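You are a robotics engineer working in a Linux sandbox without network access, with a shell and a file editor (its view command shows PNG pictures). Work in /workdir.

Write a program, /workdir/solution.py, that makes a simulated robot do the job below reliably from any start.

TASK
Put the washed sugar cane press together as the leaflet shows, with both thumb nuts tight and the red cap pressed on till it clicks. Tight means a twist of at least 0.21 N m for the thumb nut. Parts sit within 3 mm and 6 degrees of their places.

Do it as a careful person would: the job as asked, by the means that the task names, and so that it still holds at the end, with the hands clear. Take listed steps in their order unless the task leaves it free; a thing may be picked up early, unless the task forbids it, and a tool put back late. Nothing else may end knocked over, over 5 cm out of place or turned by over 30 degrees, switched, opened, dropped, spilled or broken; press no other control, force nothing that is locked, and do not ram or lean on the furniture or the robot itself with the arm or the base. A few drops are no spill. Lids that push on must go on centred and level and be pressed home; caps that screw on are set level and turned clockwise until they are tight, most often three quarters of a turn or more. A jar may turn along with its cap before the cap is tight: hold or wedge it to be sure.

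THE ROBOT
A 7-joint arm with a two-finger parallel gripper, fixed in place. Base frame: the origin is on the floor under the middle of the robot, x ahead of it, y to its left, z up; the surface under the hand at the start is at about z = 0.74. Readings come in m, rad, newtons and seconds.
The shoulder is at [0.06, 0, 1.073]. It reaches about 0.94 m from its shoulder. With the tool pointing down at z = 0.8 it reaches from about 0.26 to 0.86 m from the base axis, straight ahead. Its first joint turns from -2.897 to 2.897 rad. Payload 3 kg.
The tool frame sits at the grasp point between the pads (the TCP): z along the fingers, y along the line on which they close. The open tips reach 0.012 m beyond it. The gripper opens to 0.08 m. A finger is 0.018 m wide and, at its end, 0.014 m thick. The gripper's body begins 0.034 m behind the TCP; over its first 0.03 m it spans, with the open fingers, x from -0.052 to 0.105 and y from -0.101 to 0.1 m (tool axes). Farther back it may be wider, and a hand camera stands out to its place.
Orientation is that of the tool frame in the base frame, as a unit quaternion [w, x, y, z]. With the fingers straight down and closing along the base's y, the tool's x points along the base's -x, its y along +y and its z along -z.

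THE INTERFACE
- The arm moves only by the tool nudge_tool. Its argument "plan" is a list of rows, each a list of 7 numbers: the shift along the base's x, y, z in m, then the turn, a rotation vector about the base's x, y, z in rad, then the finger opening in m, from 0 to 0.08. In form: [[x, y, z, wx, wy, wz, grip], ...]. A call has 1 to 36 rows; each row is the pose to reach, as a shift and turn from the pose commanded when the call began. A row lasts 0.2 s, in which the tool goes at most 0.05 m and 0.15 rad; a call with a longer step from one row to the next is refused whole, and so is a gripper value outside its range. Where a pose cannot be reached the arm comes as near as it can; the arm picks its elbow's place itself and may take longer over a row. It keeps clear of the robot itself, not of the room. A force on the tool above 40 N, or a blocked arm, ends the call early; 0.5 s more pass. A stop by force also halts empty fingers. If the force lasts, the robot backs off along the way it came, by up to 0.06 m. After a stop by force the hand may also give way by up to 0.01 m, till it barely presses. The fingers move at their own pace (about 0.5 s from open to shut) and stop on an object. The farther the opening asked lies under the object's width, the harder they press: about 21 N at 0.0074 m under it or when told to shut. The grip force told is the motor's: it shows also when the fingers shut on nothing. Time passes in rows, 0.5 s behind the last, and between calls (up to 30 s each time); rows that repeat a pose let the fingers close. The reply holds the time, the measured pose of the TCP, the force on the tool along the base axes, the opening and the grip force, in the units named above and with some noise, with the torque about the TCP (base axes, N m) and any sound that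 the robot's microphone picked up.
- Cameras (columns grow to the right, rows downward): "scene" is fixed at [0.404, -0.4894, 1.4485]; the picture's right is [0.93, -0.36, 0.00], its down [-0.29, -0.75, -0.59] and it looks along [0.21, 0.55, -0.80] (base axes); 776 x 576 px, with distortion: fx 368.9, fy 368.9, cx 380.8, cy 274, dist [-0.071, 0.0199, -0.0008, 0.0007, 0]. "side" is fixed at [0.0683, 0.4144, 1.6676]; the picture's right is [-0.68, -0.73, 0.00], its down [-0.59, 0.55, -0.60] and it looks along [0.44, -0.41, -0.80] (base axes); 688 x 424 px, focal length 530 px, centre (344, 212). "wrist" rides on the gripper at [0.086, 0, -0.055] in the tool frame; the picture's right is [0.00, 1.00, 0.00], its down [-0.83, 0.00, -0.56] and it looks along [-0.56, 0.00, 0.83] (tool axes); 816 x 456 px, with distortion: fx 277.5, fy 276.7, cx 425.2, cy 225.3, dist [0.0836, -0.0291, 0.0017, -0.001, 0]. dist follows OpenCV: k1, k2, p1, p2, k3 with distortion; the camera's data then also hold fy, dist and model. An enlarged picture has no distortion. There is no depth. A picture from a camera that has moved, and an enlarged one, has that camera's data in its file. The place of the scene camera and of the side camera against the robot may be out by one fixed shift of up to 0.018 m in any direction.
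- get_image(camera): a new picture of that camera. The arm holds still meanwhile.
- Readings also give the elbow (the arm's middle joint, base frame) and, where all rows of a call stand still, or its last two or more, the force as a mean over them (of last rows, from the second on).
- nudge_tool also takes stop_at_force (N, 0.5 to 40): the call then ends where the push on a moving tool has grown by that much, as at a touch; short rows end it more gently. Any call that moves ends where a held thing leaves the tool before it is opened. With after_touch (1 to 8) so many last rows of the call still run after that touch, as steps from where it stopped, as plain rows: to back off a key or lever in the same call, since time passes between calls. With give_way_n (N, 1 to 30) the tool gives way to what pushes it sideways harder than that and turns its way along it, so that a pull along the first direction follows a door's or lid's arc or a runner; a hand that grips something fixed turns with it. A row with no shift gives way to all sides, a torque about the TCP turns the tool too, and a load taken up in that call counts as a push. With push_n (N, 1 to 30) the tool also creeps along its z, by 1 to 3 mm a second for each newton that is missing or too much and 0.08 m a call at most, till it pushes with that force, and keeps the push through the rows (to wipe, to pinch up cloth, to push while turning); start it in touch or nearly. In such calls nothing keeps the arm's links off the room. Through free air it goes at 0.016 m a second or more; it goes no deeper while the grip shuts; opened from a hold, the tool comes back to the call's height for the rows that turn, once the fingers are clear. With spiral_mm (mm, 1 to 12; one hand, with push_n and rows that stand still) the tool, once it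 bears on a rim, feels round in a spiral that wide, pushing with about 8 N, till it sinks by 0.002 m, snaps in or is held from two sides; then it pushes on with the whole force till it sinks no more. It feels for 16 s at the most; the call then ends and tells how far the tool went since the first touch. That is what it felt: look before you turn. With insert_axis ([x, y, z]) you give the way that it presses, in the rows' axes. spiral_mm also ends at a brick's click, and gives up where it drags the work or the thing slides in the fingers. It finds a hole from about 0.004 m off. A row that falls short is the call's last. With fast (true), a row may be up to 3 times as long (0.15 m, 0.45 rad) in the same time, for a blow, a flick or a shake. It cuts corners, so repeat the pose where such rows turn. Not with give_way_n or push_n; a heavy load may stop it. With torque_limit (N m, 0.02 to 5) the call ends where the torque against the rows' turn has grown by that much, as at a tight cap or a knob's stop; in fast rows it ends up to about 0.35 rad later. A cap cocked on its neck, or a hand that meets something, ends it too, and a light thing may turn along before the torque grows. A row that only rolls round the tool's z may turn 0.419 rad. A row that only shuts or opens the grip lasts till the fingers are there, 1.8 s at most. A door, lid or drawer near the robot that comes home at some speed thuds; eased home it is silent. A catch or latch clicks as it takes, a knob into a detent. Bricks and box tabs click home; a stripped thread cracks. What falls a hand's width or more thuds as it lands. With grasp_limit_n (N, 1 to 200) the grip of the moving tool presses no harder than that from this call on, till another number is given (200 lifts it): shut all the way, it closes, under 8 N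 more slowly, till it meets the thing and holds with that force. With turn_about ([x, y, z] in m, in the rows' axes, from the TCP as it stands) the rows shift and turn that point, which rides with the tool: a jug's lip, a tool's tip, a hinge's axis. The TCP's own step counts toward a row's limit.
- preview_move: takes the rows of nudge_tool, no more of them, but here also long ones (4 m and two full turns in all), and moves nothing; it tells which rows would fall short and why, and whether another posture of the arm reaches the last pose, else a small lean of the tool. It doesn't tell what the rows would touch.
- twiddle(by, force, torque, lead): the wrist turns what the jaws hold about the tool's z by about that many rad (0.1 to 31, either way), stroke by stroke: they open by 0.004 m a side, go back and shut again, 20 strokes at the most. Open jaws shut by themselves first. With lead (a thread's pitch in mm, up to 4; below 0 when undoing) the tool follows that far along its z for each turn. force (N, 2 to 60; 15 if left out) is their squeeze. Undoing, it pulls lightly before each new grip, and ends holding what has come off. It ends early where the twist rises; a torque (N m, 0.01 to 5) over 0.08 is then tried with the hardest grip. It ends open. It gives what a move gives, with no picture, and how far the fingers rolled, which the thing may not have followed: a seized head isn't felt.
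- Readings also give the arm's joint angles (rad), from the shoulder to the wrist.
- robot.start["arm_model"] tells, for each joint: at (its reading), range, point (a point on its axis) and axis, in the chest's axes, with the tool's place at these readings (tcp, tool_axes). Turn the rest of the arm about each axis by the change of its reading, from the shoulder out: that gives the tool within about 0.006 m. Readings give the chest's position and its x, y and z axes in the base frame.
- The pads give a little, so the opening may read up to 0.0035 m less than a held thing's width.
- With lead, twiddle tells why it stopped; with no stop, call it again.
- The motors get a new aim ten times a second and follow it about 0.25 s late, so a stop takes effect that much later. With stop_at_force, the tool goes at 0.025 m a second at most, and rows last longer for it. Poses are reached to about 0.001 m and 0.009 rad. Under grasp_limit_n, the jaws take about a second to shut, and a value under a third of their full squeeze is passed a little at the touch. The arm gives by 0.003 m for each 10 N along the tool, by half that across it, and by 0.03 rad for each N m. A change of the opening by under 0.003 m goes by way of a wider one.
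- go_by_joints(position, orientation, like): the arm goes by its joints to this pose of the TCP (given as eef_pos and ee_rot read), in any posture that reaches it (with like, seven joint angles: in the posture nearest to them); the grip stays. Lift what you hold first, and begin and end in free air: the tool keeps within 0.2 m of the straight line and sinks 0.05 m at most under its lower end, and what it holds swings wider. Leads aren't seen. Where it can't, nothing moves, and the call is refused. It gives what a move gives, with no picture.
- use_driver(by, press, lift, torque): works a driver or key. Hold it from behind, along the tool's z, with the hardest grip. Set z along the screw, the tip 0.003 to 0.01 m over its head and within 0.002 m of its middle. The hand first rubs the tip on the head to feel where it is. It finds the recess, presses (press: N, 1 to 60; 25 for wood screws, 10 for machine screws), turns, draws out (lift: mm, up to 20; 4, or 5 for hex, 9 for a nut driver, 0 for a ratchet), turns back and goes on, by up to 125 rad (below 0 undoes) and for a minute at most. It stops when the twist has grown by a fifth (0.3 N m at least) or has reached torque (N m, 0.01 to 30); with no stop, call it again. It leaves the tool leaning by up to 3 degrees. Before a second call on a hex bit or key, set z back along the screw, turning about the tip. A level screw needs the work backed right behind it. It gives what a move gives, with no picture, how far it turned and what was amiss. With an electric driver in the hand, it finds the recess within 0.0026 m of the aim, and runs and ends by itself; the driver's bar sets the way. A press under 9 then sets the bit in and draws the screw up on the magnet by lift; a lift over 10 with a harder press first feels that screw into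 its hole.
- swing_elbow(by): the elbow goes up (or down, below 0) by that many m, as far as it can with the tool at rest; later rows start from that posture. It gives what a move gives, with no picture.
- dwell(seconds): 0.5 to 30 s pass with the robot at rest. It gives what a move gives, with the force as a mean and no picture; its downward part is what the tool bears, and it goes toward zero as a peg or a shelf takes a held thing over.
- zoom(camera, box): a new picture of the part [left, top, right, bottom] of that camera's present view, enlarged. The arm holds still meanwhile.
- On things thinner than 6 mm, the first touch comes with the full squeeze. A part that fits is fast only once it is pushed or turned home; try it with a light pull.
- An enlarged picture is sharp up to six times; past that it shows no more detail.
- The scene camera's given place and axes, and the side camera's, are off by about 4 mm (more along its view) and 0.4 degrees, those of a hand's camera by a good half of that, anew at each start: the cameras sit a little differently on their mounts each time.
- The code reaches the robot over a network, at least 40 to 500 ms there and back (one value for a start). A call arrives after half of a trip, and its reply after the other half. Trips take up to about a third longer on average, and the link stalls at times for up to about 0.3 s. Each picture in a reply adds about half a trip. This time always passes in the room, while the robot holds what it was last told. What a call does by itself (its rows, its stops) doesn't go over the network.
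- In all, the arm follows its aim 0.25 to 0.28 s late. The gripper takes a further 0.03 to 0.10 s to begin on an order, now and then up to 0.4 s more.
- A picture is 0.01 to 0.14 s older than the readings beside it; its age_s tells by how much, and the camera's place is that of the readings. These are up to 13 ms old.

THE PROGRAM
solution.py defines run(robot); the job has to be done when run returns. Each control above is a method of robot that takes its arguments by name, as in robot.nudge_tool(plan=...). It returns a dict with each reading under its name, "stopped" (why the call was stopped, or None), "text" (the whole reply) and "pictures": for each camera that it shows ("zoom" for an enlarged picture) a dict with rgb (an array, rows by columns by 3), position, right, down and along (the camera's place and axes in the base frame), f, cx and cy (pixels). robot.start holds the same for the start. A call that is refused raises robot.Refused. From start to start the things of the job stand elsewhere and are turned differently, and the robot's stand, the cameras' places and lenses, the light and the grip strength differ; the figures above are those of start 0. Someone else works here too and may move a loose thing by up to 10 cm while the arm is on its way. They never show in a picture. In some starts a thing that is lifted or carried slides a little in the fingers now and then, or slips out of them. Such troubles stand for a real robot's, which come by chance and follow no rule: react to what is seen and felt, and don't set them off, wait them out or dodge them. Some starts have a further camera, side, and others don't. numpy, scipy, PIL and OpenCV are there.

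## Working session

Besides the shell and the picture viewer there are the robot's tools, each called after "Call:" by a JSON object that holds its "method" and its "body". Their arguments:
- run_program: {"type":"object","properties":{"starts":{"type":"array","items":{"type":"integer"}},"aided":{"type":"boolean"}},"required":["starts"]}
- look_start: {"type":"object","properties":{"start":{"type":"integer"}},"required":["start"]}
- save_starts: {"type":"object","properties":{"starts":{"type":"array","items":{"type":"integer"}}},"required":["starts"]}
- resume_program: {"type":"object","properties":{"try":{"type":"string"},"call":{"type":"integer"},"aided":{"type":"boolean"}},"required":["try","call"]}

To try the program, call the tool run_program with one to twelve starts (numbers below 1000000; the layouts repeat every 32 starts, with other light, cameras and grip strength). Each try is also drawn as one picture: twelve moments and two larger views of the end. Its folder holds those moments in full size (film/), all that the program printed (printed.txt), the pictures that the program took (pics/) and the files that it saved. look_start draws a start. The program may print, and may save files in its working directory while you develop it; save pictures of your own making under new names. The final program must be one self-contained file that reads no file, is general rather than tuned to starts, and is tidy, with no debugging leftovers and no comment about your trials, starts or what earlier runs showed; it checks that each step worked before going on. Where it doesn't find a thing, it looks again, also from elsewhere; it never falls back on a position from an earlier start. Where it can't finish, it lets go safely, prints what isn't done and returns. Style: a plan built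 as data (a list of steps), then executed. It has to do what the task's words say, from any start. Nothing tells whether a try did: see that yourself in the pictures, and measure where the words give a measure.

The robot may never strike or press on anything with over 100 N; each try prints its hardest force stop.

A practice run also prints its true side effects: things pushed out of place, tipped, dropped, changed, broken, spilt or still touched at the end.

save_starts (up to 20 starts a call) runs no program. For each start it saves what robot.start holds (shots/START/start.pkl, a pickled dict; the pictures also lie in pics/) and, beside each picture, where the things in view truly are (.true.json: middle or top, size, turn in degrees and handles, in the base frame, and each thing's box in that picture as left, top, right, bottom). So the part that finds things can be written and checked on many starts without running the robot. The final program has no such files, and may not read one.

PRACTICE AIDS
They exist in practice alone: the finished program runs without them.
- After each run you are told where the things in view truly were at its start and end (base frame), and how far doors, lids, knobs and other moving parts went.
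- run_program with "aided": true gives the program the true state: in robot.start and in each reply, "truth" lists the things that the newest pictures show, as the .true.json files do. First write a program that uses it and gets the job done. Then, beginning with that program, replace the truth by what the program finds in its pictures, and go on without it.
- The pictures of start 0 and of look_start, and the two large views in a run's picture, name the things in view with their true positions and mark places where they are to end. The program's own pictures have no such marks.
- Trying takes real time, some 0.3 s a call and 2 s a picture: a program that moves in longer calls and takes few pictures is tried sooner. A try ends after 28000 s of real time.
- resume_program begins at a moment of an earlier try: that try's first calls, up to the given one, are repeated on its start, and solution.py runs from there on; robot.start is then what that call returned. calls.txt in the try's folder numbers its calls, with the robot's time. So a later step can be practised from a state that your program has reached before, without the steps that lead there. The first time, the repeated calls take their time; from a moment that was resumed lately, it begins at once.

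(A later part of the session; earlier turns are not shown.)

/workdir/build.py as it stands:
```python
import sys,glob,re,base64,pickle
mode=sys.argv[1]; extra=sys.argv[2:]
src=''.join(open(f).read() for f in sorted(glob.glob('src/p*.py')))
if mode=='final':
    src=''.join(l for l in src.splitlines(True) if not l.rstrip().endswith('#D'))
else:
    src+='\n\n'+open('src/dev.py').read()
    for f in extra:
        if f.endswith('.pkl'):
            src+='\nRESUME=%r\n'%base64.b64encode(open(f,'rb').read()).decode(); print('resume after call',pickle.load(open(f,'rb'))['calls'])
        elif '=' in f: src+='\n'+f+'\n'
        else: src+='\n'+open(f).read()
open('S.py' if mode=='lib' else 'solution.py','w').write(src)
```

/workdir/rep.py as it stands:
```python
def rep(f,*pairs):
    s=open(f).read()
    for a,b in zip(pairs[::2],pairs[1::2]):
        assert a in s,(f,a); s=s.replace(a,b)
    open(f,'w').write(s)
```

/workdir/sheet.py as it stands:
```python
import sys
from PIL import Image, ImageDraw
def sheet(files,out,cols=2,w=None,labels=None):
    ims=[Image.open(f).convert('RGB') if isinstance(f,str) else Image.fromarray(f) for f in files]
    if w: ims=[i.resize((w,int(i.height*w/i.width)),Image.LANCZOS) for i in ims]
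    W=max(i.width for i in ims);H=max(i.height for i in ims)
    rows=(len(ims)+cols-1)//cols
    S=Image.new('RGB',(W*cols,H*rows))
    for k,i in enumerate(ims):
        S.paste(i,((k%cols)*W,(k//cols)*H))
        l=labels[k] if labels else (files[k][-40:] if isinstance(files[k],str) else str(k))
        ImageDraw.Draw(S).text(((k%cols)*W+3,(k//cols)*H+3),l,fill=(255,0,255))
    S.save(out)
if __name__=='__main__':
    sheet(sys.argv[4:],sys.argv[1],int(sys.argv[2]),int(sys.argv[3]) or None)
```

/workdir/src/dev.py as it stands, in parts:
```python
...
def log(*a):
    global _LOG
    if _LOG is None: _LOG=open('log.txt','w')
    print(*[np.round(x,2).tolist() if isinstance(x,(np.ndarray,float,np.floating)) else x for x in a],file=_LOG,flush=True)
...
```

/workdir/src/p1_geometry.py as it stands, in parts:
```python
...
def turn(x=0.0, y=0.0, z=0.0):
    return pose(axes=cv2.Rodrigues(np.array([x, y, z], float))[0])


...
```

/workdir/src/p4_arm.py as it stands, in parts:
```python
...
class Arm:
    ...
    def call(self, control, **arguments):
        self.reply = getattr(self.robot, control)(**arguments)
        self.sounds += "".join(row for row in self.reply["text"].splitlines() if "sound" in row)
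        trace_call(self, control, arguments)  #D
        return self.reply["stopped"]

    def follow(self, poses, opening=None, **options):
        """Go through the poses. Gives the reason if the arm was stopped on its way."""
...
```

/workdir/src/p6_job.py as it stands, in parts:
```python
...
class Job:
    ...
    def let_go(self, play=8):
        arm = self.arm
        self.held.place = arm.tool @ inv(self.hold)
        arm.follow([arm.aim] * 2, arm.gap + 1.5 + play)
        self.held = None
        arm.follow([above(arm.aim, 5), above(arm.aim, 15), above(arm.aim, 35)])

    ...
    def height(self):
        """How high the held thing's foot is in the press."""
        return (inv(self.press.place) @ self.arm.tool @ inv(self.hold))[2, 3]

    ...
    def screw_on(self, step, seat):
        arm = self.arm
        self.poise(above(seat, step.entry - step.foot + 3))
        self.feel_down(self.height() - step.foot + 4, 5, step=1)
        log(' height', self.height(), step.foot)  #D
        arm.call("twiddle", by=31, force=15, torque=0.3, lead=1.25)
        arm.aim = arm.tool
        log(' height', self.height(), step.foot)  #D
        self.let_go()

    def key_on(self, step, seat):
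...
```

Call:
{"method": "run_program", "body": {"starts": [7]}}

```text
start 7: the program crashed; ended at 431 s after 181 calls; force stops 0; side effects: none; picture: runs/012_start7/film.png
truly, at the start (base frame, m): juice strainer middle [0.681, 0.191, 0.751], turned -177.0 degrees; bronze bushing middle [0.458, 0.499, 0.751], turned -42.0 degrees; bronze bushing middle [0.646, 0.453, 0.751], turned 176.0 degrees; bronze bushing middle [0.444, 0.401, 0.751], turned 7.0 degrees; short roller middle [0.262, 0.781, 0.793], turned 48.0 degrees; short roller middle [0.315, 0.726, 0.793], turned 82.0 degrees; long roller middle [0.345, 0.644, 0.802], turned -18.0 degrees; top plate middle [0.097, 0.675, 0.746], turned 134.0 degrees; gear middle [0.562, 0.117, 0.747], turned -143.0 degrees; gear middle [0.536, 0.235, 0.747], turned -108.0 degrees; gear middle [0.39, 0.17, 0.747], turned -64.0 degrees; crank middle [-0.009, 0.626, 0.771], turned -144.0 degrees; thumb nut middle [0.343, 0.27, 0.746], turned 80.0 degrees; thumb nut middle [0.202, 0.438, 0.746], turned 90.0 degrees; crank cap middle [0.246, 0.402, 0.748], turned -112.0 degrees
truly, at the end (base frame, m): juice strainer middle [0.29, 0.474, 0.792], turned 173.0 degrees; bronze bushing middle [0.328, 0.512, 0.793], turned -170.0 degrees; bronze bushing middle [0.377, 0.51, 0.793], turned -123.0 degrees; bronze bushing middle [0.326, 0.561, 0.793], turned -6.0 degrees; short roller middle [0.377, 0.51, 0.839], turned 27.0 degrees; short roller middle [0.326, 0.561, 0.839], turned 85.0 degrees; long roller middle [0.328, 0.512, 0.848], turned -98.0 degrees; top plate middle [0.34, 0.524, 0.867], turned -45.0 degrees; gear middle [0.562, 0.117, 0.747], turned -143.0 degrees; gear middle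 [0.536, 0.235, 0.747], turned -108.0 degrees; gear middle [0.39, 0.17, 0.747], turned -64.0 degrees; crank middle [-0.009, 0.626, 0.771], turned -144.0 degrees; thumb nut middle [0.343, 0.27, 0.746], turned 80.0 degrees; thumb nut middle [0.277, 0.585, 0.883], turned 159.0 degrees; crank cap middle [0.246, 0.402, 0.748], turned -112.0 degrees; roller holder middle [0.148, 0.757, 0.75], turned -45.0 degrees
Traceback (most recent call last):
  File "solution.py", line 1240, in run
    job.do(step)
    ~~~~~~^^^^^^
  File "solution.py", line 1226, in do
    thing = self.fetch(step, seats)
  File "solution.py", line 1146, in fetch
    self.travel(tool, grip.opening)
    ~~~~~~~~~~~^^^^^^^^^^^^^^^^^^^^
  File "solution.py", line 1014, in travel
    raise Trouble(f"the arm did not get there ({stopped})")
<run_path>.Trouble: the arm did not get there (fell short)
```

```bash
cd /workdir && f=runs/012_start7/log.txt; grep -E "calib|fit|height|spira" $f | cut -c1-200| head -42;  sed -n '/STEP 8/,$p' $f | cut -c1-500
```

```text
calib [0.79, 0.76, 0.72, 0.75, 0.78, 0.73] (339.4 522.6 0.0 yaw 44.8 tilt 0.0) 0.74 [-1.56, -1.02, -0.82] [2.73, -1.98, -2.67]
  fit1 inspect 0.97 d [1.62, 1.06, 0.0] rot [0.0, 0.0, 0.0] (680.8 189.4 0.0 yaw 44.8 tilt 0.0)
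  fit2 hold 0.93 d [-0.28, -0.14, 1.31] rot [-0.1, -0.2, -0.0] 
 height 48.29 41
   #44 t118 nu 3 push_=10 spira=3 (289.9 473.3 66.5 roll -9.3 lean -0.0,-0.0) w40.5 F-0,-0,-1.3 Tz -0.04 the tool went since the first touch: [0.0007, -0.0005, -0.0081] | stopped in row 3: it sank and
 height 40.29 41
  fit3 check 0.99 d [0.05, -0.14, -0.05] rot [0.1, -0.2, 0.0] 
  fit4 inspect 0.93 d [0.33, -0.07, 0.0] rot [0.0, 0.0, 0.0] (457.8 498.9 0.0 yaw 44.8 tilt 0.0)
  fit5 hold 0.94 d [0.48, -0.16, 0.52] rot [0.2, 0.5, -0.0] 
 height 41.78 42
  fit6 check 0.96 d [0.48, 0.59, -1.05] rot [0.6, -0.3, -0.0] 
  fit7 inspect 0.93 d [0.32, 0.05, 0.0] rot [0.0, 0.0, 0.0] (443.8 400.8 0.0 yaw 44.8 tilt 0.0)
  fit8 hold 0.92 d [0.62, -0.24, 0.45] rot [0.0, 0.4, -0.0] 
 height 41.35 42
  fit9 check 0.96 d [0.88, 1.27, -1.53] rot [0.7, -0.4, -0.0] 
  fit10 inspect 0.92 d [1.22, 0.58, 0.0] rot [0.0, 0.0, 0.0] (646.5 452.5 0.0 yaw 44.8 tilt 0.0)
  fit11 hold 0.92 d [0.73, -0.16, 0.49] rot [-0.1, 0.5, 0.0] 
 height 53.81 42
   #92 t206 nu 3 push_=10 spira=3 (376.1 507.6 69.5 roll 96.4 lean 0.3,-0.5) w26.8 F1,1,0.7 Tz 0.02 the tool went since the first touch: [-0.0007, -0.0011, 0.0001] | stopped in row 3: it sank and bear
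 height 41.72 42
  fit12 check 0.98 d [-1.08, 1.28, -1.6] rot [0.9, 0.6, -0.0] 
  fit13 inspect 0.71 d [-0.39, 0.45, 0.0] rot [0.0, 0.0, 0.0] (314.8 725.0 0.0 yaw 44.8 tilt 0.0)
  fit14 hold 0.84 d [0.9, -0.09, 0.54] rot [0.0, -0.5, 0.0] 
 height 46.08 46
  fit15 check 0.81 d [1.13, -0.16, -0.0] rot [0.5, -0.3, 0.0] 
  fit16 inspect 0.69 d [-1.17, 0.26, 0.0] rot [0.0, 0.0, 0.0] (261.9 779.9 0.0 yaw 44.8 tilt 0.0)
  fit17 hold 0.66 d [-0.06, -0.07, 0.86] rot [-0.0, -0.6, 0.0] 
  fit18 inspect 0.78 d [-0.29, 0.33, 0.0] rot [0.0, 0.0, 0.0] (417.2 600.5 0.0 yaw 80.0 tilt 0.0)
  fit19 hold 0.78 d [-0.09, 0.0, 1.08] rot [-0.0, -0.2, -0.0] 
 height 45.02 46
  fit20 check 0.78 d [0.52, -0.63, 0.18] rot [-0.5, 0.6, 0.0] 
  fit21 inspect 0.69 d [-0.21, 0.51, 0.0] rot [0.0, 0.0, 0.0] (345.3 643.0 0.0 yaw 44.8 tilt 0.0)
  fit22 hold 0.78 d [-0.24, -0.06, 0.4] rot [-0.1, -0.2, -0.0] 
 height 45.5 46
  fit23 check 0.85 d [0.22, 0.47, -0.69] rot [0.3, -0.0, 0.0] 
  fit24 inspect 0.91 d [-0.09, -0.08, 0.0] rot [0.0, 0.0, -0.3] (96.8 674.9 0.0 yaw -135.9 tilt 0.0)
  fit25 hold 0.80 d [-0.21, -0.15, 1.36] rot [0.1, -0.1, -0.1] 
 height 119.73 121
  fit26 check 0.83 d [0.46, -0.79, -1.33] rot [-0.2, -0.0, 0.1] 
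  fit27 inspect 0.93 d [-0.23, -0.31, 0.0] rot [0.0, 0.0, 0.0] (202.5 437.4 0.0 yaw 44.8 tilt 0.0)
  fit28 hold 0.89 d [0.52, -0.21, 0.68] rot [0.0, 0.5, 0.0] 
 height 140.11 133
STEP 8 nut (0.0, 88.0) after call 166 real 309
 grip nut (202.8 437.7 14.0 roll -17.1 lean -0.0,-0.0) 36 3.39 False
   #167 t346 nu 20 (201.5 437.6 146.1 roll -17.7 lean -0.1,-0.2) w36.0 F-0,0,-0.4 Tz 0.0 
   skew [0.34, 0.25, 0.19]
  fit27 inspect 0.93 d [-0.23, -0.31, 0.0] rot [0.0, 0.0, 0.0] (202.5 437.4 0.0 yaw 44.8 tilt 0.0)
 grip nut (202.5 437.4 14.0 roll -17.1 lean -0.0,-0.0) 36 3.38 False
   #169 t349 nu 5 (201.0 438.1 28.2 roll -17.2 lean -0.1,0.1) w36.0 F0,1,0.6 Tz 0.02 
   #170 t350 nu 2 (202.1 437.9 28.2 roll -17.1 lean -0.1,-0.1) w36.0 F0,-0,-0.2 Tz -0.01 
   #171 t351 nu 3 stop_=6 (203.6 437.4 13.4 roll -16.9 lean -0.1,0.1) w36.0 F1,-0,0.1 Tz -0.02 
   #172 t353 nu 3 (203.6 437.2 13.3 roll -16.9 lean -0.1,-0.1) w27.2 F0,-0,0.4 Tz -0.01 
   #173 t357 nu 14 (276.9 584.7 164.1 roll -24.8 lean 0.2,-0.4) w27.2 F0,-0,-0.8 Tz 0.02 
   skew [-0.32, 0.18, 0.4]
  fit28 hold 0.89 d [0.52, -0.21, 0.68] rot [0.0, 0.5, 0.0] 
   #175 t358 nu 2 (278.0 585.6 159.6 roll -24.8 lean -0.4,-0.4) w27.2 F1,-0,0.0 Tz 0.0 
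   #176 t360 nu 17 stop_=5 (277.8 585.2 154.1 roll -24.8 lean -0.4,-0.4) w26.7 F-1,-4,1.0 Tz 0.0 stopped in row 7: force
 height 140.11 133
   #177 t424 tw by=31 force=15 torqu=0.3 lead=1.25 (277.1 584.4 150.0 roll 224.8 lean -0.0,0.0) w42.6 F1,-0,-0.2 Tz 0.01 fingers rolled: 17.628 | strokes: 7
 height 136.02 133
   #178 t426 nu 2 (277.1 584.4 149.9 roll 224.8 lean -0.0,0.0) w51.7 F1,-1,0.6 Tz 0.01 
   #179 t427 nu 3 (279.2 583.3 184.8 roll -135.0 lean 0.1,-0.1) w51.7 F0,0,-0.2 Tz 0.0 
   skew [0.06, 0.03, 0.3]
  fit29 check 0.89 d [-0.18, 0.82, 4.4] rot [0.8, -0.9, -0.0] 
STEP 9 nut (0.0, -88.0) after call 180 real 361
 grip nut (343.6 269.9 14.0 roll 41.2 lean 0.0,-0.0) 46 1.02 False
   #181 t431 nu 26 (287.5 537.8 206.8 roll 197.3 lean -0.2,-0.1) w45.6 F-0,0,-0.3 Tz -0.01 out of reach, approached as far as the arm can: row 7 (row 7: joint 7 at its end (1 is at the shoulder); short by 0.006 m and 0.052 rad)
```

```bash
cd /workdir && python3 - <<'E'
from rep import rep
rep('src/p6_job.py','''        arm.call("twiddle", by=31, force=15, torque=0.3, lead=1.25)
        arm.aim = arm.tool
        log(' height', self.height(), step.foot)  #D
        self.let_go()
''','''        before = arm.reply["joint angles"][6]
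        for _ in range(4):
            arm.call("twiddle", by=31, force=15, torque=0.3, lead=1.25)
            log(' height', self.height(), step.foot, arm.reply['text'], arm.reply['joint angles'])  #D
            if arm.reply["stopped"] or self.height() < 133.5:
                break
        arm.aim = arm.tool
        back = before - arm.reply["joint angles"][6]
        arm.follow([arm.aim @ turn(z=back * share) for share in np.linspace(0, 1, 9)[1:]], arm.gap)
        self.let_go()
''')
E
python3 build.py dev runs/012_start7/state08.pkl
```

```text
resume after call 166
```

Call:
{"method": "resume_program", "body": {"try": "012_start7", "call": 166}}

```text
start 7: the program crashed; ended at 329 s after 0 calls; force stops 1, the hardest at 40 N; side effects: none; picture: runs/013_start7/film.png
truly, at the start (base frame, m): juice strainer middle [0.681, 0.191, 0.751], turned -177.0 degrees; bronze bushing middle [0.458, 0.499, 0.751], turned -42.0 degrees; bronze bushing middle [0.646, 0.453, 0.751], turned 176.0 degrees; bronze bushing middle [0.444, 0.401, 0.751], turned 7.0 degrees; short roller middle [0.262, 0.781, 0.793], turned 48.0 degrees; short roller middle [0.315, 0.726, 0.793], turned 82.0 degrees; long roller middle [0.345, 0.644, 0.802], turned -18.0 degrees; top plate middle [0.097, 0.675, 0.746], turned 134.0 degrees; gear middle [0.562, 0.117, 0.747], turned -143.0 degrees; gear middle [0.536, 0.235, 0.747], turned -108.0 degrees; gear middle [0.39, 0.17, 0.747], turned -64.0 degrees; crank middle [-0.009, 0.626, 0.771], turned -144.0 degrees; thumb nut middle [0.343, 0.27, 0.746], turned 80.0 degrees; thumb nut middle [0.202, 0.438, 0.746], turned 90.0 degrees; crank cap middle [0.246, 0.402, 0.748], turned -112.0 degrees
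truly, at the end (base frame, m): juice strainer middle [0.29, 0.474, 0.792], turned 173.0 degrees; bronze bushing middle [0.328, 0.512, 0.793], turned -170.0 degrees; bronze bushing middle [0.646, 0.453, 0.751], turned 176.0 degrees; bronze bushing middle [0.325, 0.56, 0.793], turned -9.0 degrees; short roller middle [0.374, 0.51, 0.834], turned 25.0 degrees; short roller middle [0.325, 0.56, 0.839], turned 84.0 degrees; long roller middle [0.328, 0.512, 0.849], turned -98.0 degrees; top plate middle [0.339, 0.522, 0.889], turned -43.0 degrees; gear middle [0.562, 0.117, 0.747], turned -143.0 degrees; gear middle [0.536, 0.235, 0.747], turned -108.0 degrees; gear middle [0.39, 0.17, 0.747], turned -64.0 degrees; crank middle [-0.009, 0.626, 0.771], turned -144.0 degrees; thumb nut middle [0.343, 0.27, 0.746], turned 80.0 degrees; thumb nut middle [0.202, 0.438, 0.746], turned 90.0 degrees; crank cap middle [0.246, 0.402, 0.748], turned -112.0 degrees; leaflet middle [0.53, 0.74, 0.873], turned -42.0 degrees
Traceback (most recent call last):
  File "solution.py", line 1240, in run
    job = Job(robot)
  File "solution.py", line 995, in __init__
    self.arm = Arm(robot)
               ~~~^^^^^^^
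  File "solution.py", line 721, in __init__
    self.wide = View(robot.start["pictures"]["wrist"])
                     ~~~~~~~~~~~~~~~~~~~~~~~^^^^^^^^^
KeyError: 'wrist'
```

```bash
cd /workdir && python3 build.py dev
```

```text
(no output)
```

Call:
{"method": "run_program", "body": {"starts": [7,14,0]}}

```text
start 7: the program ran to its end; ended at 1049 s after 318 calls; force stops 0; side effects: none; picture: runs/014_start7/film.png
truly, at the start (base frame, m): juice strainer middle [0.681, 0.191, 0.751], turned -177.0 degrees; bronze bushing middle [0.458, 0.499, 0.751], turned -42.0 degrees; bronze bushing middle [0.646, 0.453, 0.751], turned 176.0 degrees; bronze bushing middle [0.444, 0.401, 0.751], turned 7.0 degrees; short roller middle [0.262, 0.781, 0.793], turned 48.0 degrees; short roller middle [0.315, 0.726, 0.793], turned 82.0 degrees; long roller middle [0.345, 0.644, 0.802], turned -18.0 degrees; top plate middle [0.097, 0.675, 0.746], turned 134.0 degrees; gear middle [0.562, 0.117, 0.747], turned -143.0 degrees; gear middle [0.536, 0.235, 0.747], turned -108.0 degrees; gear middle [0.39, 0.17, 0.747], turned -64.0 degrees; crank middle [-0.009, 0.626, 0.771], turned -144.0 degrees; thumb nut middle [0.343, 0.27, 0.746], turned 80.0 degrees; thumb nut middle [0.202, 0.438, 0.746], turned 90.0 degrees; crank cap middle [0.246, 0.402, 0.748], turned -112.0 degrees
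truly, at the end (base frame, m): juice strainer middle [0.29, 0.474, 0.792], turned 173.0 degrees; bronze bushing middle [0.328, 0.512, 0.793], turned -171.0 degrees; bronze bushing middle [0.377, 0.51, 0.793], turned -123.0 degrees; bronze bushing middle [0.326, 0.561, 0.793], turned -3.0 degrees; short roller middle [0.377, 0.509, 0.839], turned 17.0 degrees; short roller middle [0.326, 0.561, 0.839], turned 85.0 degrees; long roller middle [0.329, 0.513, 0.849], turned -100.0 degrees; top plate middle [0.34, 0.523, 0.867], turned -45.0 degrees; gear middle [0.377, 0.509, 0.88], turned -43.0 degrees; gear middle [0.329, 0.513, 0.88], turned -40.0 degrees; gear middle [0.326, 0.561, 0.897], turned -24.0 degrees; crank middle [0.321, 0.466, 0.916], turned -100.0 degrees; thumb nut middle [0.402, 0.461, 0.879], turned -158.0 degrees; thumb nut middle [0.277, 0.585, 0.879], turned -44.0 degrees; crank cap middle [0.329, 0.513, 0.91], turned -93.0 degrees; leaflet middle [0.53, 0.74, 0.873], turned -42.0 degrees

start 14: the program ran to its end; ended at 909 s after 306 calls; force stops 0; side effects: none; picture: runs/014_start14/film.png
truly, at the start (base frame, m): juice strainer middle [0.647, 0.493, 0.751], turned -4.0 degrees; bronze bushing middle [0.482, 0.217, 0.751], turned -32.0 degrees; bronze bushing middle [0.501, 0.312, 0.751], turned 48.0 degrees; bronze bushing middle [0.824, 0.182, 0.751], turned -126.0 degrees; short roller middle [0.57, 0.628, 0.793], turned -96.0 degrees; short roller middle [0.244, 0.454, 0.793], turned 103.0 degrees; long roller middle [0.345, 0.362, 0.802], turned -33.0 degrees; top plate middle [0.24, 0.666, 0.746], turned -45.0 degrees; gear middle [0.662, 0.209, 0.747], turned 98.0 degrees; gear middle [0.571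, 0.278, 0.747], turned -16.0 degrees; gear middle [0.852, 0.32, 0.747], turned -73.0 degrees; crank middle [0.19, 0.562, 0.771], turned -63.0 degrees; thumb nut middle [0.631, 0.117, 0.746], turned 114.0 degrees; thumb nut middle [0.699, 0.435, 0.746], turned 109.0 degrees; crank cap middle [0.664, 0.346, 0.748], turned -133.0 degrees
truly, at the end (base frame, m): juice strainer middle [0.467, 0.438, 0.792], turned 36.0 degrees; bronze bushing middle [0.503, 0.525, 0.793], turned 7.0 degrees; bronze bushing middle [0.505, 0.477, 0.793], turned 68.0 degrees; bronze bushing middle [0.553, 0.474, 0.793], turned -26.0 degrees; short roller middle [0.502, 0.525, 0.839], turned -78.0 degrees; short roller middle [0.553, 0.474, 0.839], turned 59.0 degrees; long roller middle [0.505, 0.477, 0.849], turned 12.0 degrees; top plate middle [0.517, 0.488, 0.867], turned -45.0 degrees; gear middle [0.502, 0.525, 0.88], turned 161.0 degrees; gear middle [0.505, 0.477, 0.88], turned -48.0 degrees; gear middle [0.553, 0.474, 0.88], turned -6.0 degrees; crank middle [0.491, 0.432, 0.916], turned -108.0 degrees; thumb nut middle [0.578, 0.426, 0.879], turned 45.0 degrees; thumb nut middle [0.454, 0.55, 0.879], turned 13.0 degrees; crank cap middle [0.506, 0.478, 0.91], turned -173.0 degrees; leaflet middle [0.677, 0.744, 0.873], turned -45.0 degrees

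start 0: the program crashed; ended at 63 s after 28 calls; force stops 0; side effects: none; picture: runs/014_start0/film.png
truly, at the start (base frame, m): juice strainer middle [0.532, -0.346, 0.751], turned -131.0 degrees; bronze bushing middle [0.7, 0.006, 0.751], turned -61.0 degrees; bronze bushing middle [0.558, -0.432, 0.751], turned -84.0 degrees; bronze bushing middle [0.39, -0.034, 0.751], turned 98.0 degrees; short roller middle [0.385, 0.284, 0.793], turned -67.0 degrees; short roller middle [0.832, 0.341, 0.762], turned 70.0 degrees; long roller middle [0.731, 0.094, 0.802], turned -6.0 degrees; top plate middle [0.546, 0.226, 0.746], turned -85.0 degrees; gear middle [0.446, -0.219, 0.747], turned -126.0 degrees; gear middle [0.715, -0.128, 0.747], turned -83.0 degrees; gear middle [0.561, -0.206, 0.747], turned 155.0 degrees; crank middle [0.475, 0.212, 0.771], turned -87.0 degrees; thumb nut middle [0.395, 0.103, 0.746], turned 48.0 degrees; thumb nut middle [0.49, -0.075, 0.746], turned -147.0 degrees; crank cap middle [0.437, -0.351, 0.748], turned 73.0 degrees
truly, at the end (base frame, m): juice strainer middle [0.532, -0.346, 0.751], turned -131.0 degrees; bronze bushing middle [0.7, 0.006, 0.751], turned -61.0 degrees; bronze bushing middle [0.558, -0.432, 0.751], turned -84.0 degrees; bronze bushing middle [0.39, -0.034, 0.751], turned 98.0 degrees; short roller middle [0.385, 0.284, 0.793], turned -67.0 degrees; short roller middle [0.832, 0.341, 0.762], turned 70.0 degrees; long roller middle [0.731, 0.094, 0.802], turned -6.0 degrees; top plate middle [0.546, 0.226, 0.746], turned -85.0 degrees; gear middle [0.446, -0.219, 0.747], turned -126.0 degrees; gear middle [0.715, -0.128, 0.747], turned -83.0 degrees; gear middle [0.561, -0.206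, 0.747], turned 155.0 degrees; crank middle [0.475, 0.212, 0.771], turned -87.0 degrees; thumb nut middle [0.395, 0.103, 0.746], turned 48.0 degrees; thumb nut middle [0.49, -0.075, 0.746], turned -147.0 degrees; crank cap middle [0.437, -0.351, 0.748], turned 73.0 degrees; paper cup carton middle [0.94, -0.47, 0.825], turned -93.0 degrees
Traceback (most recent call last):
  File "solution.py", line 1243, in run
    job.survey()
    ~~~~~~~~~~^^
  File "solution.py", line 1042, in survey
    self.travel(next(filter(reachable, tools), within_reach(tools[0])), 80, floor=280)
    ~~~~~~~~~~~^^^^^^^^^^^^^^^^^^^^^^^^^^^^^^^^^^^^^^^^^^^^^^^^^^^^^^^^^^^^^^^^^^^^^^^
  File "solution.py", line 1014, in travel
    raise Trouble(f"the arm did not get there ({stopped})")
<run_path>.Trouble: the arm did not get there (fell short)
```

```bash
cd /workdir && f=runs/014_start7/log.txt; grep STEP $f | awk '{printf "%s:%s ",$3,$NF}'; echo; sed -n '/STEP 8/,/STEP 9/p' $f | sed -n '/stop_=5/,$p' | cut -c1-330 | grep -v -E "^(eef|ee_rot|joint|elbow|chest|grip_w|grasp|ft_f)"; sed -n '/STEP 10/,$p' $f | cut -c1-230 | grep -v -E "skew \[|nu 2 \(|inspect"; tail -3 runs/014_start0/log.txt
```

```text
strainer:68 bushing:93 bushing:133 bushing:163 short:189 short:221 long:280 plate:309 nut:367 nut:668 gear:858 gear:903 gear:939 crank:980 cap:1035 
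   #175 t359 nu 16 stop_=5 (278.2 586.2 156.0 roll -24.8 lean -0.9,-1.8) w26.9 F-0,0,0.4 Tz 0.02 stopped in row 5: force
 height 143.24 133
   #176 t423 tw by=31 force=15 torqu=0.3 lead=1.25 (277.2 584.3 153.5 roll 224.7 lean -0.1,-1.4) w42.5 F-1,-0,0.3 Tz 0.0 fingers rolled: 17.628 | strokes: 7
 height 140.82 133 t: 423.2
mean force: [-0.28, 0.06, 0.16]
ft_torque: [-0.01, -0.02, 0.0]
fingers rolled: 17.628
strokes: 7 [1.82, 0.543, -0.646, 1.934, 0.452, 0.785, 2.072]
   #177 t486 tw by=31 force=15 torqu=0.3 lead=1.25 (276.8 584.7 149.7 roll 223.6 lean 0.1,-1.3) w41.6 F1,-0,-0.2 Tz 0.01 fingers rolled: 15.708 | strokes: 6
 height 137.02 133 t: 485.5
mean force: [0.0, -0.2, -0.01]
ft_torque: [-0.02, -0.01, 0.01]
fingers rolled: 15.708
strokes: 6 [1.838, 0.56, -0.665, 1.93, 0.48, 0.787, 2.073]
   #178 t550 tw by=31 force=15 torqu=0.3 lead=1.25 (275.6 585.6 148.6 roll -126.6 lean 0.1,-0.8) w41.6 F0,1,0.3 Tz 0.01 fingers rolled: 15.533 | strokes: 6
 height 135.91 133 t: 550.4
mean force: [0.36, 0.0, 0.13]
ft_torque: [0.01, -0.01, 0.01]
fingers rolled: 15.533
strokes: 6 [1.513, 0.476, -0.311, 1.937, 0.211, 0.744, 2.072]
   #179 t628 tw by=31 force=15 torqu=0.3 lead=1.25 (277.2 584.8 148.3 roll 171.2 lean -0.1,-1.1) w41.6 F0,1,-0.5 Tz 0.0 fingers rolled: 6.301 | strokes: 9 | stopped: the twist at the wrist rose to the torque asked for
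 height 135.63 133 t: 628.2
mean force: [0.17, 0.21, 0.08]
ft_torque: [0.0, 0.04, 0.0]
fingers rolled: 6.301
strokes: 9
stopped: the twist at the wrist rose to the torque asked for [0.494, 0.618, 0.782, 1.916, -0.588, 0.829, -2.615]
   #180 t633 nu 21 (276.9 585.2 149.0 roll 10.0 lean -0.0,-0.9) w41.6 F-1,0,0.1 Tz 0.0 
   #181 t635 nu 3 (276.8 585.3 148.3 roll -13.2 lean 0.1,-1.1) w41.6 F0,-0,0.4 Tz 0.01 
   #182 t636 nu 2 (276.9 585.1 148.2 roll -13.2 lean 0.1,-1.1) w51.6 F-1,0,-0.4 Tz 0.0 
   #183 t637 nu 3 (276.0 585.3 182.1 roll -13.3 lean 0.1,-1.1) w51.6 F1,0,-0.4 Tz 0.02 
   skew [-0.01, 0.41, 0.62]
  fit29 check 0.90 d [1.91, 0.53, -2.85] rot [0.5, -0.8, -0.0] 
STEP 9 nut (0.0, -88.0) after call 184 real 668
STEP 10 gear (-16.1, 0.0) after call 205 real 858
   #206 t842 nu 26 (345.7 543.9 197.7 roll 0.1 lean 0.1,-0.2) w80.2 F0,0,-0.3 Tz -0.02 
  fit33 shaft 0.88 d [0.14, 0.86, -1.05] rot [0.0, 0.0, 8.6] 
 grip gear (534.7 233.8 14.0 roll 30.3 lean 0.0,-0.0) 71 1.02 False
   #208 t847 nu 17 (534.1 233.5 145.0 roll 30.6 lean -0.2,-0.1) w71.0 F0,0,-0.3 Tz -0.02 
 grip gear (535.4 233.5 14.0 roll 30.3 lean 0.0,-0.0) 71 1.02 False
   #210 t850 nu 5 (533.5 233.7 31.4 roll 30.0 lean 0.2,-0.1) w71.0 F0,0,0.8 Tz 0.03 
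   #212 t852 nu 4 stop_=6 (535.6 232.5 13.8 roll 30.3 lean 0.2,-0.1) w71.0 F-0,-1,0.6 Tz -0.02 
   #213 t854 nu 3 (535.5 232.5 13.7 roll 30.3 lean 0.2,-0.1) w53.3 F0,-1,0.1 Tz -0.03 
 askew 8.57
   #214 t858 nu 18 (329.2 509.2 194.2 roll 66.3 lean 0.2,0.1) w53.3 F-0,-0,-2.6 Tz 0.01 
  fit35 hold 0.84 d [-1.75, -0.11, 1.75] rot [-0.0, 0.4, 0.2] 
   #221 t869 nu 17 stop_=8 (329.3 508.6 163.9 roll 66.2 lean 0.8,-0.3) w53.3 F-1,2,-1.9 Tz 0.0 
 height 148.48 148.5
   #222 t871 nu 6 (329.1 509.0 163.6 roll 57.7 lean 0.8,-0.4) w53.3 F1,0,-1.7 Tz 0.0 
   #223 t874 nu 13 stop_=8 (329.2 509.2 147.0 roll 57.7 lean 0.8,-0.4) w53.3 F-0,-0,2.7 Tz -0.05 
 height 131.58 133
   #225 t878 nu 3 (329.7 509.0 181.4 roll 57.8 lean 0.8,-0.4) w60.8 F-1,-1,-0.1 Tz 0.02 
  fit36 check 0.83 d [0.17, 0.07, -0.86] rot [-0.7, 0.5, 1.0] 
STEP 11 gear (16.3, 36.0) after call 226 real 903
   #227 t882 nu 13 (342.1 593.3 185.9 roll 0.0 lean 0.2,-0.1) w79.9 F0,-1,0.3 Tz 0.01 
  fit37 shaft 0.89 d [-0.1, 0.19, -0.39] rot [0.0, 0.0, 13.3] 
 grip gear (389.2 169.4 14.0 roll 44.0 lean 0.0,-0.0) 71 1.02 False
   #229 t888 nu 19 (386.6 167.6 145.2 roll 44.0 lean -0.1,-0.0) w71.1 F-0,-0,0.9 Tz 0.01 
 grip gear (390.1 169.1 14.0 roll 44.3 lean 0.0,-0.0) 71 1.02 False
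   #231 t890 nu 5 (389.9 169.2 29.0 roll 44.1 lean -0.1,-0.0) w71.1 F-1,1,-0.5 Tz 0.0 
   #232 t892 nu 4 stop_=6 (389.0 168.1 15.8 roll 44.6 lean -0.1,-0.1) w71.1 F0,0,0.8 Tz 0.0 
   #233 t894 nu 3 (388.9 168.0 16.0 roll 44.7 lean 0.0,-0.0) w53.2 F-0,-1,0.0 Tz -0.06 
 askew -7.71
   #234 t898 nu 19 (324.1 558.9 176.4 roll 38.5 lean 0.1,0.1) w53.2 F-1,-0,-1.4 Tz 0.02 
  fit39 hold 0.78 d [-0.66, -0.16, 0.98] rot [0.0, 0.4, 0.2] 
   #241 t906 nu 5 stop_=8 (325.8 558.0 166.0 roll 38.7 lean 0.1,-0.5) w53.2 F0,0,-0.3 Tz 0.02 
 height 149.04 148.5
   #242 t908 nu 6 (326.2 558.4 166.3 roll 46.8 lean 0.4,-0.5) w53.2 F-0,0,-1.0 Tz 0.0 
   #243 t910 nu 13 stop_=8 (326.4 558.2 166.0 roll 46.9 lean 0.4,-0.4) w53.2 F-0,-0,-0.6 Tz 0.01 stopped in row 5: force
 height 149.04 133
   #245 t913 nu 3 (326.1 557.1 201.9 roll 46.9 lean 0.4,-0.4) w61.0 F1,-0,0.0 Tz 0.0 
  fit40 check 0.28 d [-2.78, 1.3, 10.24] rot [1.1, 0.6, -18.0] 
STEP 12 gear (16.3, -36.0) after call 246 real 939
   #247 t918 nu 13 (395.7 539.6 186.9 roll -0.1 lean -0.0,-0.0) w80.1 F0,0,-0.4 Tz 0.04 
  fit41 shaft 1.00 d [0.3, 0.37, -0.84] rot [0.0, 0.0, 0.7] 
 grip gear (560.8 116.3 14.0 roll 39.5 lean 0.0,-0.0) 71 1.02 False
   #249 t923 nu 20 (561.3 112.3 146.7 roll 40.1 lean -0.0,0.1) w71.1 F0,0,-0.7 Tz 0.01 
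 grip gear (562.6 116.2 14.0 roll 40.1 lean 0.0,-0.0) 71 1.02 False
   #251 t926 nu 5 (564.3 114.0 30.4 roll 40.2 lean 0.1,0.2) w71.1 F0,-0,-0.1 Tz 0.0 
   #253 t928 nu 4 stop_=6 (561.3 117.4 14.1 roll 39.9 lean 0.1,0.2) w71.1 F0,-0,-0.1 Tz 0.0 
   #254 t930 nu 3 (561.2 117.4 14.3 roll 39.9 lean 0.1,0.2) w53.3 F1,0,-0.1 Tz 0.01 
 askew -8.25
   #255 t935 nu 20 (376.4 508.4 175.9 roll 92.0 lean -0.3,0.0) w53.3 F-0,0,-1.3 Tz 0.01 
  fit43 hold 0.83 d [-1.6, -0.05, 2.31] rot [-0.1, 0.3, 0.2] 
   #261 t942 nu 5 stop_=8 (377.6 509.1 165.2 roll 92.5 lean 0.3,0.2) w53.3 F-1,-0,-0.6 Tz 0.0 
 height 148.61 148.5
   #262 t944 nu 6 (377.5 509.2 165.4 roll 100.5 lean 0.2,0.2) w53.3 F-1,-1,-0.2 Tz 0.0 
   #263 t946 nu 13 stop_=8 (376.7 509.3 164.6 roll 100.5 lean 0.2,0.2) w53.3 F-1,0,0.5 Tz 0.04 stopped in row 5: force
 height 148.01 133
   #265 t949 nu 3 (375.5 508.9 200.1 roll 100.4 lean 0.1,0.3) w61.0 F-1,-0,-0.5 Tz -0.02 
  fit44 check 0.84 d [0.45, -1.01, -0.36] rot [0.6, 0.1, -7.0] 
STEP 13 crank (-16.1, 0.0) after call 266 real 980
   #267 t954 nu 19 (345.3 543.7 197.6 roll 0.2 lean 0.1,-0.1) w80.1 F1,0,0.3 Tz -0.02 
  fit45 shaft 0.74 d [0.21, -1.23, 1.35] rot [0.0, 0.0, 7.4] 
 grip crank (28.7 652.7 14.0 roll 101.8 lean 0.0,0.0) 46 1.04 False
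   #269 t961 nu 24 (29.0 653.0 146.1 roll 101.9 lean -0.1,0.3) w46.3 F0,-0,-0.3 Tz 0.01 
 grip crank (28.6 652.8 14.0 roll 102.9 lean 0.0,0.0) 46 1.04 False
   #271 t963 nu 4 (27.5 652.0 76.8 roll 103.1 lean -0.3,-0.0) w46.3 F-0,0,0.2 Tz -0.03 
   #273 t968 nu 13 stop_=6 (29.5 652.2 15.2 roll 103.3 lean -0.3,-0.0) w46.3 F-0,0,0.1 Tz 0.0 
   #274 t969 nu 3 (29.6 652.2 15.2 roll 103.3 lean -0.2,-0.0) w27.1 F-0,1,-0.1 Tz -0.01 
 askew 7.43
   #275 t974 nu 17 (329.3 510.8 196.4 roll 180.5 lean -0.1,-0.4) w27.1 F-0,-0,-1.3 Tz 0.01 
  fit47 hold 0.75 d [-3.11, -0.12, 1.73] rot [0.1, -2.0, 0.1] 
   #282 t984 nu 15 stop_=8 (328.0 514.7 175.2 roll 180.1 lean -0.2,-2.3) w27.1 F-1,-2,0.4 Tz 0.01 stopped in row 14: force
 height 158.13 153.0
   #283 t986 nu 6 (328.1 514.5 175.3 roll 173.1 lean -0.5,-2.5) w27.1 F0,-0,0.6 Tz 0.01 
   #284 t987 nu 10 stop_=8 (328.5 514.0 174.9 roll 173.1 lean -0.5,-2.5) w27.1 F-0,-1,0.9 Tz 0.0 stopped in row 5: force
 height 157.82 147
   #286 t990 nu 3 (327.7 513.5 209.0 roll 173.1 lean -0.4,-2.5) w34.2 F-0,0,0.2 Tz 0.01 
  fit48 check 0.38 d [-1.76, -1.09, 7.93] rot [0.8, -1.0, 3.6] 
STEP 14 cap (-16.1, 0.0) after call 287 real 1035
 grip cap (245.3 401.5 15.4 roll -10.4 lean -1.8,-9.8) 42 2.38 (190.6 431.3 0.0 yaw 40.0 tilt 0.0)
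   #288 t999 nu 26 (253.8 414.4 243.3 roll 9.7 lean -1.5,-9.3) w42.0 F1,0,-0.2 Tz -0.05 
   #289 t1001 nu 7 (246.9 402.4 148.2 roll -10.6 lean -1.8,-10.0) w42.0 F0,0,-0.3 Tz 0.02 
 grip cap (245.4 401.5 15.4 roll -10.4 lean -1.8,-9.8) 42 2.39 (190.6 431.3 0.0 yaw 40.0 tilt 0.0)
   #291 t1005 nu 5 (246.1 400.8 33.3 roll -10.5 lean -1.7,-10.1) w42.0 F-0,-0,-0.3 Tz -0.02 
   #294 t1009 nu 4 stop_=6 (245.0 402.4 14.6 roll -10.7 lean -1.8,-10.1) w42.0 F-0,1,-0.6 Tz 0.01 
   #295 t1010 nu 3 (244.9 402.4 14.7 roll -10.7 lean -1.8,-10.1) w22.6 F0,-0,-0.6 Tz -0.01 
   #296 t1014 nu 12 (192.3 434.7 28.8 roll -23.4 lean -4.0,-9.6) w22.6 F-0,-1,-1.1 Tz -0.01 
  fit50 hold 0.95 d [-1.08, -0.07, 1.55] rot [-0.0, -0.6, -0.0] 
   #300 t1019 nu 11 stop_=3 (189.6 429.3 14.8 roll -23.6 lean -3.5,-9.1) w22.6 F-0,-1,1.0 Tz 0.0 stopped in row 10: force
   #302 t1022 nu 3 (190.8 429.8 50.7 roll -23.4 lean -3.6,-9.1) w36.8 F0,0,-0.1 Tz -0.02 
 grip cap (190.6 431.3 14.0 roll -23.2 lean -0.0,-0.0) 42 1.32 False
   #303 t1025 nu 11 (189.9 431.2 145.1 roll -23.4 lean -0.1,-0.1) w41.9 F-0,0,-0.4 Tz 0.01 
 grip cap (189.2 429.0 14.0 roll -23.2 lean -0.0,-0.0) 42 1.24 False
   #305 t1028 nu 5 (186.1 429.0 28.5 roll -23.8 lean -0.1,-0.1) w41.9 F0,-0,-0.7 Tz -0.02 
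   #307 t1030 nu 3 stop_=6 (189.7 428.9 15.8 roll -23.4 lean -0.1,-0.1) w41.9 F-0,0,0.0 Tz 0.03 
   #308 t1032 nu 3 (189.8 428.9 15.9 roll -23.4 lean -0.1,-0.1) w23.0 F1,-0,-0.7 Tz 0.0 
   #309 t1036 nu 16 (328.2 513.2 196.0 roll 11.9 lean -0.3,-0.1) w23.0 F1,0,-0.5 Tz -0.04 
  fit52 hold 0.95 d [-0.41, -0.05, 1.33] rot [-0.1, -0.3, 0.0] 
   #314 t1043 nu 11 stop_=8 (328.3 511.1 179.1 roll 12.1 lean -0.3,0.1) w23.0 F0,0,1.5 Tz 0.02 stopped in row 11: force
 height 161.87 161
   #315 t1045 nu 7 stop_=25 (329.1 512.8 177.7 roll 12.0 lean -0.4,-0.2) w23.0 F-2,-3,18.5 Tz -0.01 heard: snap
 height 160.47 161
   #317 t1048 nu 3 (327.1 510.8 203.7 roll 11.9 lean -0.6,0.1) w32.7 F1,0,-0.3 Tz 0.0 
  fit53 check 0.98 d [0.96, -0.24, 0.63] rot [-0.2, 0.5, 0.0] 
   #24 t56 nu 14 (688.2 110.4 318.9 roll -10.1 lean 2.6,15.8) w79.7 F-0,-0,-0.4 Tz 0.01 
   #26 t60 nu 14 (687.3 -148.0 317.4 roll 13.2 lean -3.5,15.7) w79.7 F0,0,0.1 Tz 0.01 
   #28 t63 nu 14 (655.0 -332.1 316.4 roll 28.5 lean -4.4,9.0) w79.7 F-1,-0,-0.4 Tz -0.01 out of reach, approached as far as the arm can: row 9 (row 9: joint 1 at its end (1 is at the shoulder); short by 0.02 m and 0.017 rad)
```

```bash
cd /workdir && f=runs/014_start14/log.txt; grep STEP $f | awk '{printf "%s:%s ",$3,$NF}'; echo; sed -n '/STEP 8/,$p' $f | cut -c1-200 | grep -E "STEP|tw by|height|fit|stop_=[58]|heard|askew" | grep -v -E "inspect|stop_=6"; sed -n '/STEP 9/,/STEP 10/p' runs/014_start7/log.txt | grep -E "tw by|stop_=5|fit" | cut -c1-200;  python3 sheet.py tmp/a.png 4 380 runs/014_start7/fit0{28,29,33,35,36,37,39,40,44,45,47,48,52,53}.jpg
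```

```text
strainer:68 bushing:92 bushing:117 bushing:151 short:190 short:243 long:268 plate:297 nut:342 nut:580 gear:778 gear:826 gear:865 crank:929 cap:973 
STEP 8 nut (0.0, 88.0) after call 163 real 342
  fit28 hold 0.93 d [2.06, 0.07, -0.65] rot [-0.0, 1.3, 0.0] 
   #177 t337 nu 17 stop_=5 (456.4 551.5 156.1 roll -8.9 lean -0.6,-1.4) w26.6 F1,0,-1.6 Tz -0.02 stopped in row 4: force
 height 142.69 133
   #178 t400 tw by=31 force=15 torqu=0.3 lead=1.25 (454.5 549.9 151.2 roll -129.6 lean -0.0,-0.8) w41.9 F0,-0,0.5 Tz 0.04 fingers rolled: 17.802 | strokes: 7
 height 137.88 133 t: 400.0
   #179 t461 tw by=31 force=15 torqu=0.3 lead=1.25 (454.6 550.4 147.9 roll -130.4 lean -0.1,-0.5) w41.9 F0,-0,-0.1 Tz 0.05 fingers rolled: 15.708 | strokes: 6
 height 134.56 133 t: 460.6
   #180 t517 tw by=31 force=15 torqu=0.3 lead=1.25 (454.8 550.6 147.8 roll 34.0 lean 0.1,-0.6) w41.8 F-0,-0,0.6 Tz 0.0 fingers rolled: 9.687 | strokes: 6 | stopped: the twist at the wrist rose to the 
 height 134.42 133 t: 517.0
  fit29 check 0.92 d [-0.21, 0.12, -0.55] rot [0.1, 0.3, -0.0] 
STEP 9 nut (0.0, -88.0) after call 184 real 580
  fit31 hold 0.91 d [1.82, 0.02, -0.48] rot [0.0, 1.3, 0.0] 
   #196 t542 nu 17 stop_=5 (580.2 429.2 157.3 roll 35.8 lean 0.8,-1.3) w27.2 F0,-1,0.0 Tz -0.01 stopped in row 6: force
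 height 143.39 133
   #197 t606 tw by=31 force=15 torqu=0.3 lead=1.25 (579.1 425.6 151.0 roll -124.4 lean 0.9,-1.5) w42.7 F-1,0,0.5 Tz -0.02 fingers rolled: 18.5 | strokes: 7
 height 137.29 133 t: 605.6
   #198 t666 tw by=31 force=15 torqu=0.3 lead=1.25 (579.2 426.0 147.5 roll -124.7 lean 0.4,-1.2) w41.7 F0,0,-1.1 Tz 0.01 fingers rolled: 15.708 | strokes: 6
 height 133.75 133 t: 665.8
   #199 t717 tw by=31 force=15 torqu=0.3 lead=1.25 (579.5 425.1 146.2 roll 51.0 lean 1.2,-1.3) w41.6 F-1,-1,0.2 Tz -0.01 fingers rolled: 6.336 | strokes: 6 | stopped: the twist at the wrist rose to th
 height 132.28 133 t: 716.8
  fit32 check 0.92 d [0.68, 0.58, -1.43] rot [-0.2, -0.5, 0.0] 
STEP 10 gear (-16.1, 0.0) after call 203 real 778
  fit33 shaft 0.94 d [-0.55, -0.18, -1.42] rot [0.0, 0.0, -8.8] 
 askew -8.78
  fit35 hold 0.84 d [-1.91, -0.06, 1.3] rot [0.0, 0.5, 0.6] 
   #218 t748 nu 18 stop_=8 (505.0 475.9 167.2 roll 4.5 lean 0.0,-0.6) w53.3 F5,4,0.6 Tz 0.05 
 height 151.52 148.5
   #220 t754 nu 14 stop_=8 (505.7 475.6 147.4 roll 13.4 lean 0.1,-0.5) w53.3 F3,6,2.3 Tz -0.02 
 height 131.71 133
  fit36 check 0.85 d [0.15, 0.01, -0.54] rot [-0.2, 0.7, -0.8] 
STEP 11 gear (16.3, 36.0) after call 223 real 826
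  fit37 shaft 1.00 d [0.54, 0.65, -1.08] rot [0.0, 0.0, 28.0] 
 askew 6.96
  fit39 hold 0.81 d [-1.34, -0.14, 1.22] rot [-0.0, 0.3, 0.2] 
   #239 t783 nu 5 stop_=8 (505.3 522.9 165.6 roll 68.0 lean 0.1,-0.2) w53.1 F-1,2,0.7 Tz 0.0 
 height 149.69 148.5
   #241 t787 nu 13 stop_=8 (504.5 523.4 164.8 roll 61.4 lean 0.4,-0.5) w53.1 F-1,1,1.1 Tz -0.02 stopped in row 5: force
 height 148.91 133
  fit40 check 0.82 d [-0.1, 0.16, 0.13] rot [-0.5, 0.8, 5.4] 
STEP 12 gear (16.3, -36.0) after call 244 real 865
  fit41 shaft 0.98 d [-0.26, -0.08, -1.17] rot [0.0, 0.0, 7.0] 
  fit43 hold 0.88 d [-0.88, 0.11, 0.05] rot [-0.0, -0.7, 0.3] 
 askew 28.03
  fit45 hold 0.84 d [0.33, 0.02, 0.09] rot [-0.0, 0.7, 0.6] 
   #270 t842 nu 6 stop_=8 (554.4 474.0 160.1 roll 143.9 lean -0.4,0.5) w53.2 F-1,1,-1.4 Tz 0.04 
 height 146.72 148.5
   #272 t847 nu 12 stop_=8 (554.4 473.9 146.2 roll 115.9 lean 0.1,0.3) w53.2 F-2,-1,4.4 Tz -0.01 
 height 132.82 133
  fit46 check 0.82 d [-0.68, 0.62, -0.87] rot [0.7, -0.2, -0.5] 
STEP 13 crank (-16.1, 0.0) after call 275 real 929
  fit47 shaft 0.79 d [-0.7, -0.03, 0.07] rot [0.0, 0.0, 0.3] 
 askew 0.35
  fit49 hold 0.82 d [1.53, 0.19, -1.17] rot [0.0, 0.9, -0.0] 
   #287 t878 nu 14 stop_=8 (506.9 476.7 173.1 roll 48.3 lean 0.6,0.2) w27.2 F-1,-2,1.2 Tz -0.04 stopped in row 13: force
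 height 159.48 153.0
   #289 t881 nu 11 stop_=8 (506.4 476.8 173.6 roll 48.1 lean 0.7,-0.1) w27.2 F-1,-1,1.0 Tz 0.02 stopped in row 4: force
 height 159.98 147
  fit50 check 0.54 d [-1.84, -0.88, 10.39] rot [0.4, -0.6, 0.9] 
STEP 14 cap (-16.1, 0.0) after call 292 real 973
  fit52 hold 0.99 d [-1.51, -0.06, 1.22] rot [0.2, -0.2, 0.0] 
   #302 t903 nu 10 stop_=8 (505.4 475.8 176.9 roll 27.6 lean 0.1,0.1) w22.5 F0,1,7.3 Tz 0.03 
 height 161.88 161
   #303 t905 nu 7 stop_=25 (506.5 476.8 175.7 roll 27.6 lean 0.2,-0.2) w22.5 F-3,-4,23.5 Tz 0.01 heard: snap
 height 160.68 161
  fit53 check 0.97 d [1.66, 0.62, 0.11] rot [0.1, 0.0, -0.0] 
  fit30 inspect 0.93 d [-0.49, -0.07, 0.0] rot [0.0, 0.0, 0.0] (343.1 269.7 0.0 yaw 44.8 tilt 0.0)
  fit31 hold 0.86 d [1.93, -0.12, -0.19] rot [-0.0, 1.2, 0.0] 
   #197 t662 nu 17 stop_=5 (401.2 459.5 153.6 roll 171.6 lean 0.3,0.9) w26.9 F0,1,-0.3 Tz 0.01 stopped in row 7: force
   #198 t729 tw by=31 force=15 torqu=0.3 lead=1.25 (401.6 459.6 149.9 roll 220.6 lean 0.9,0.8) w43.1 F0,1,0.6 Tz -0.02 fingers rolled: 21.118 | strokes: 7
   #199 t791 tw by=31 force=15 torqu=0.3 lead=1.25 (401.5 460.7 147.1 roll 220.5 lean 1.1,0.2) w41.6 F0,-0,0.3 Tz 0.03 fingers rolled: 15.708 | strokes: 6
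   #200 t826 tw by=31 force=15 torqu=0.3 lead=1.25 (402.2 460.5 147.4 roll -27.0 lean 0.7,0.5) w42.2 F-0,0,-1.3 Tz 0.04 fingers rolled: 4.294 | strokes: 4 | stopped: the twist at the wrist rose to the
  fit32 check 0.91 d [-1.96, 0.51, -3.04] rot [0.1, 0.6, -0.0] 
```

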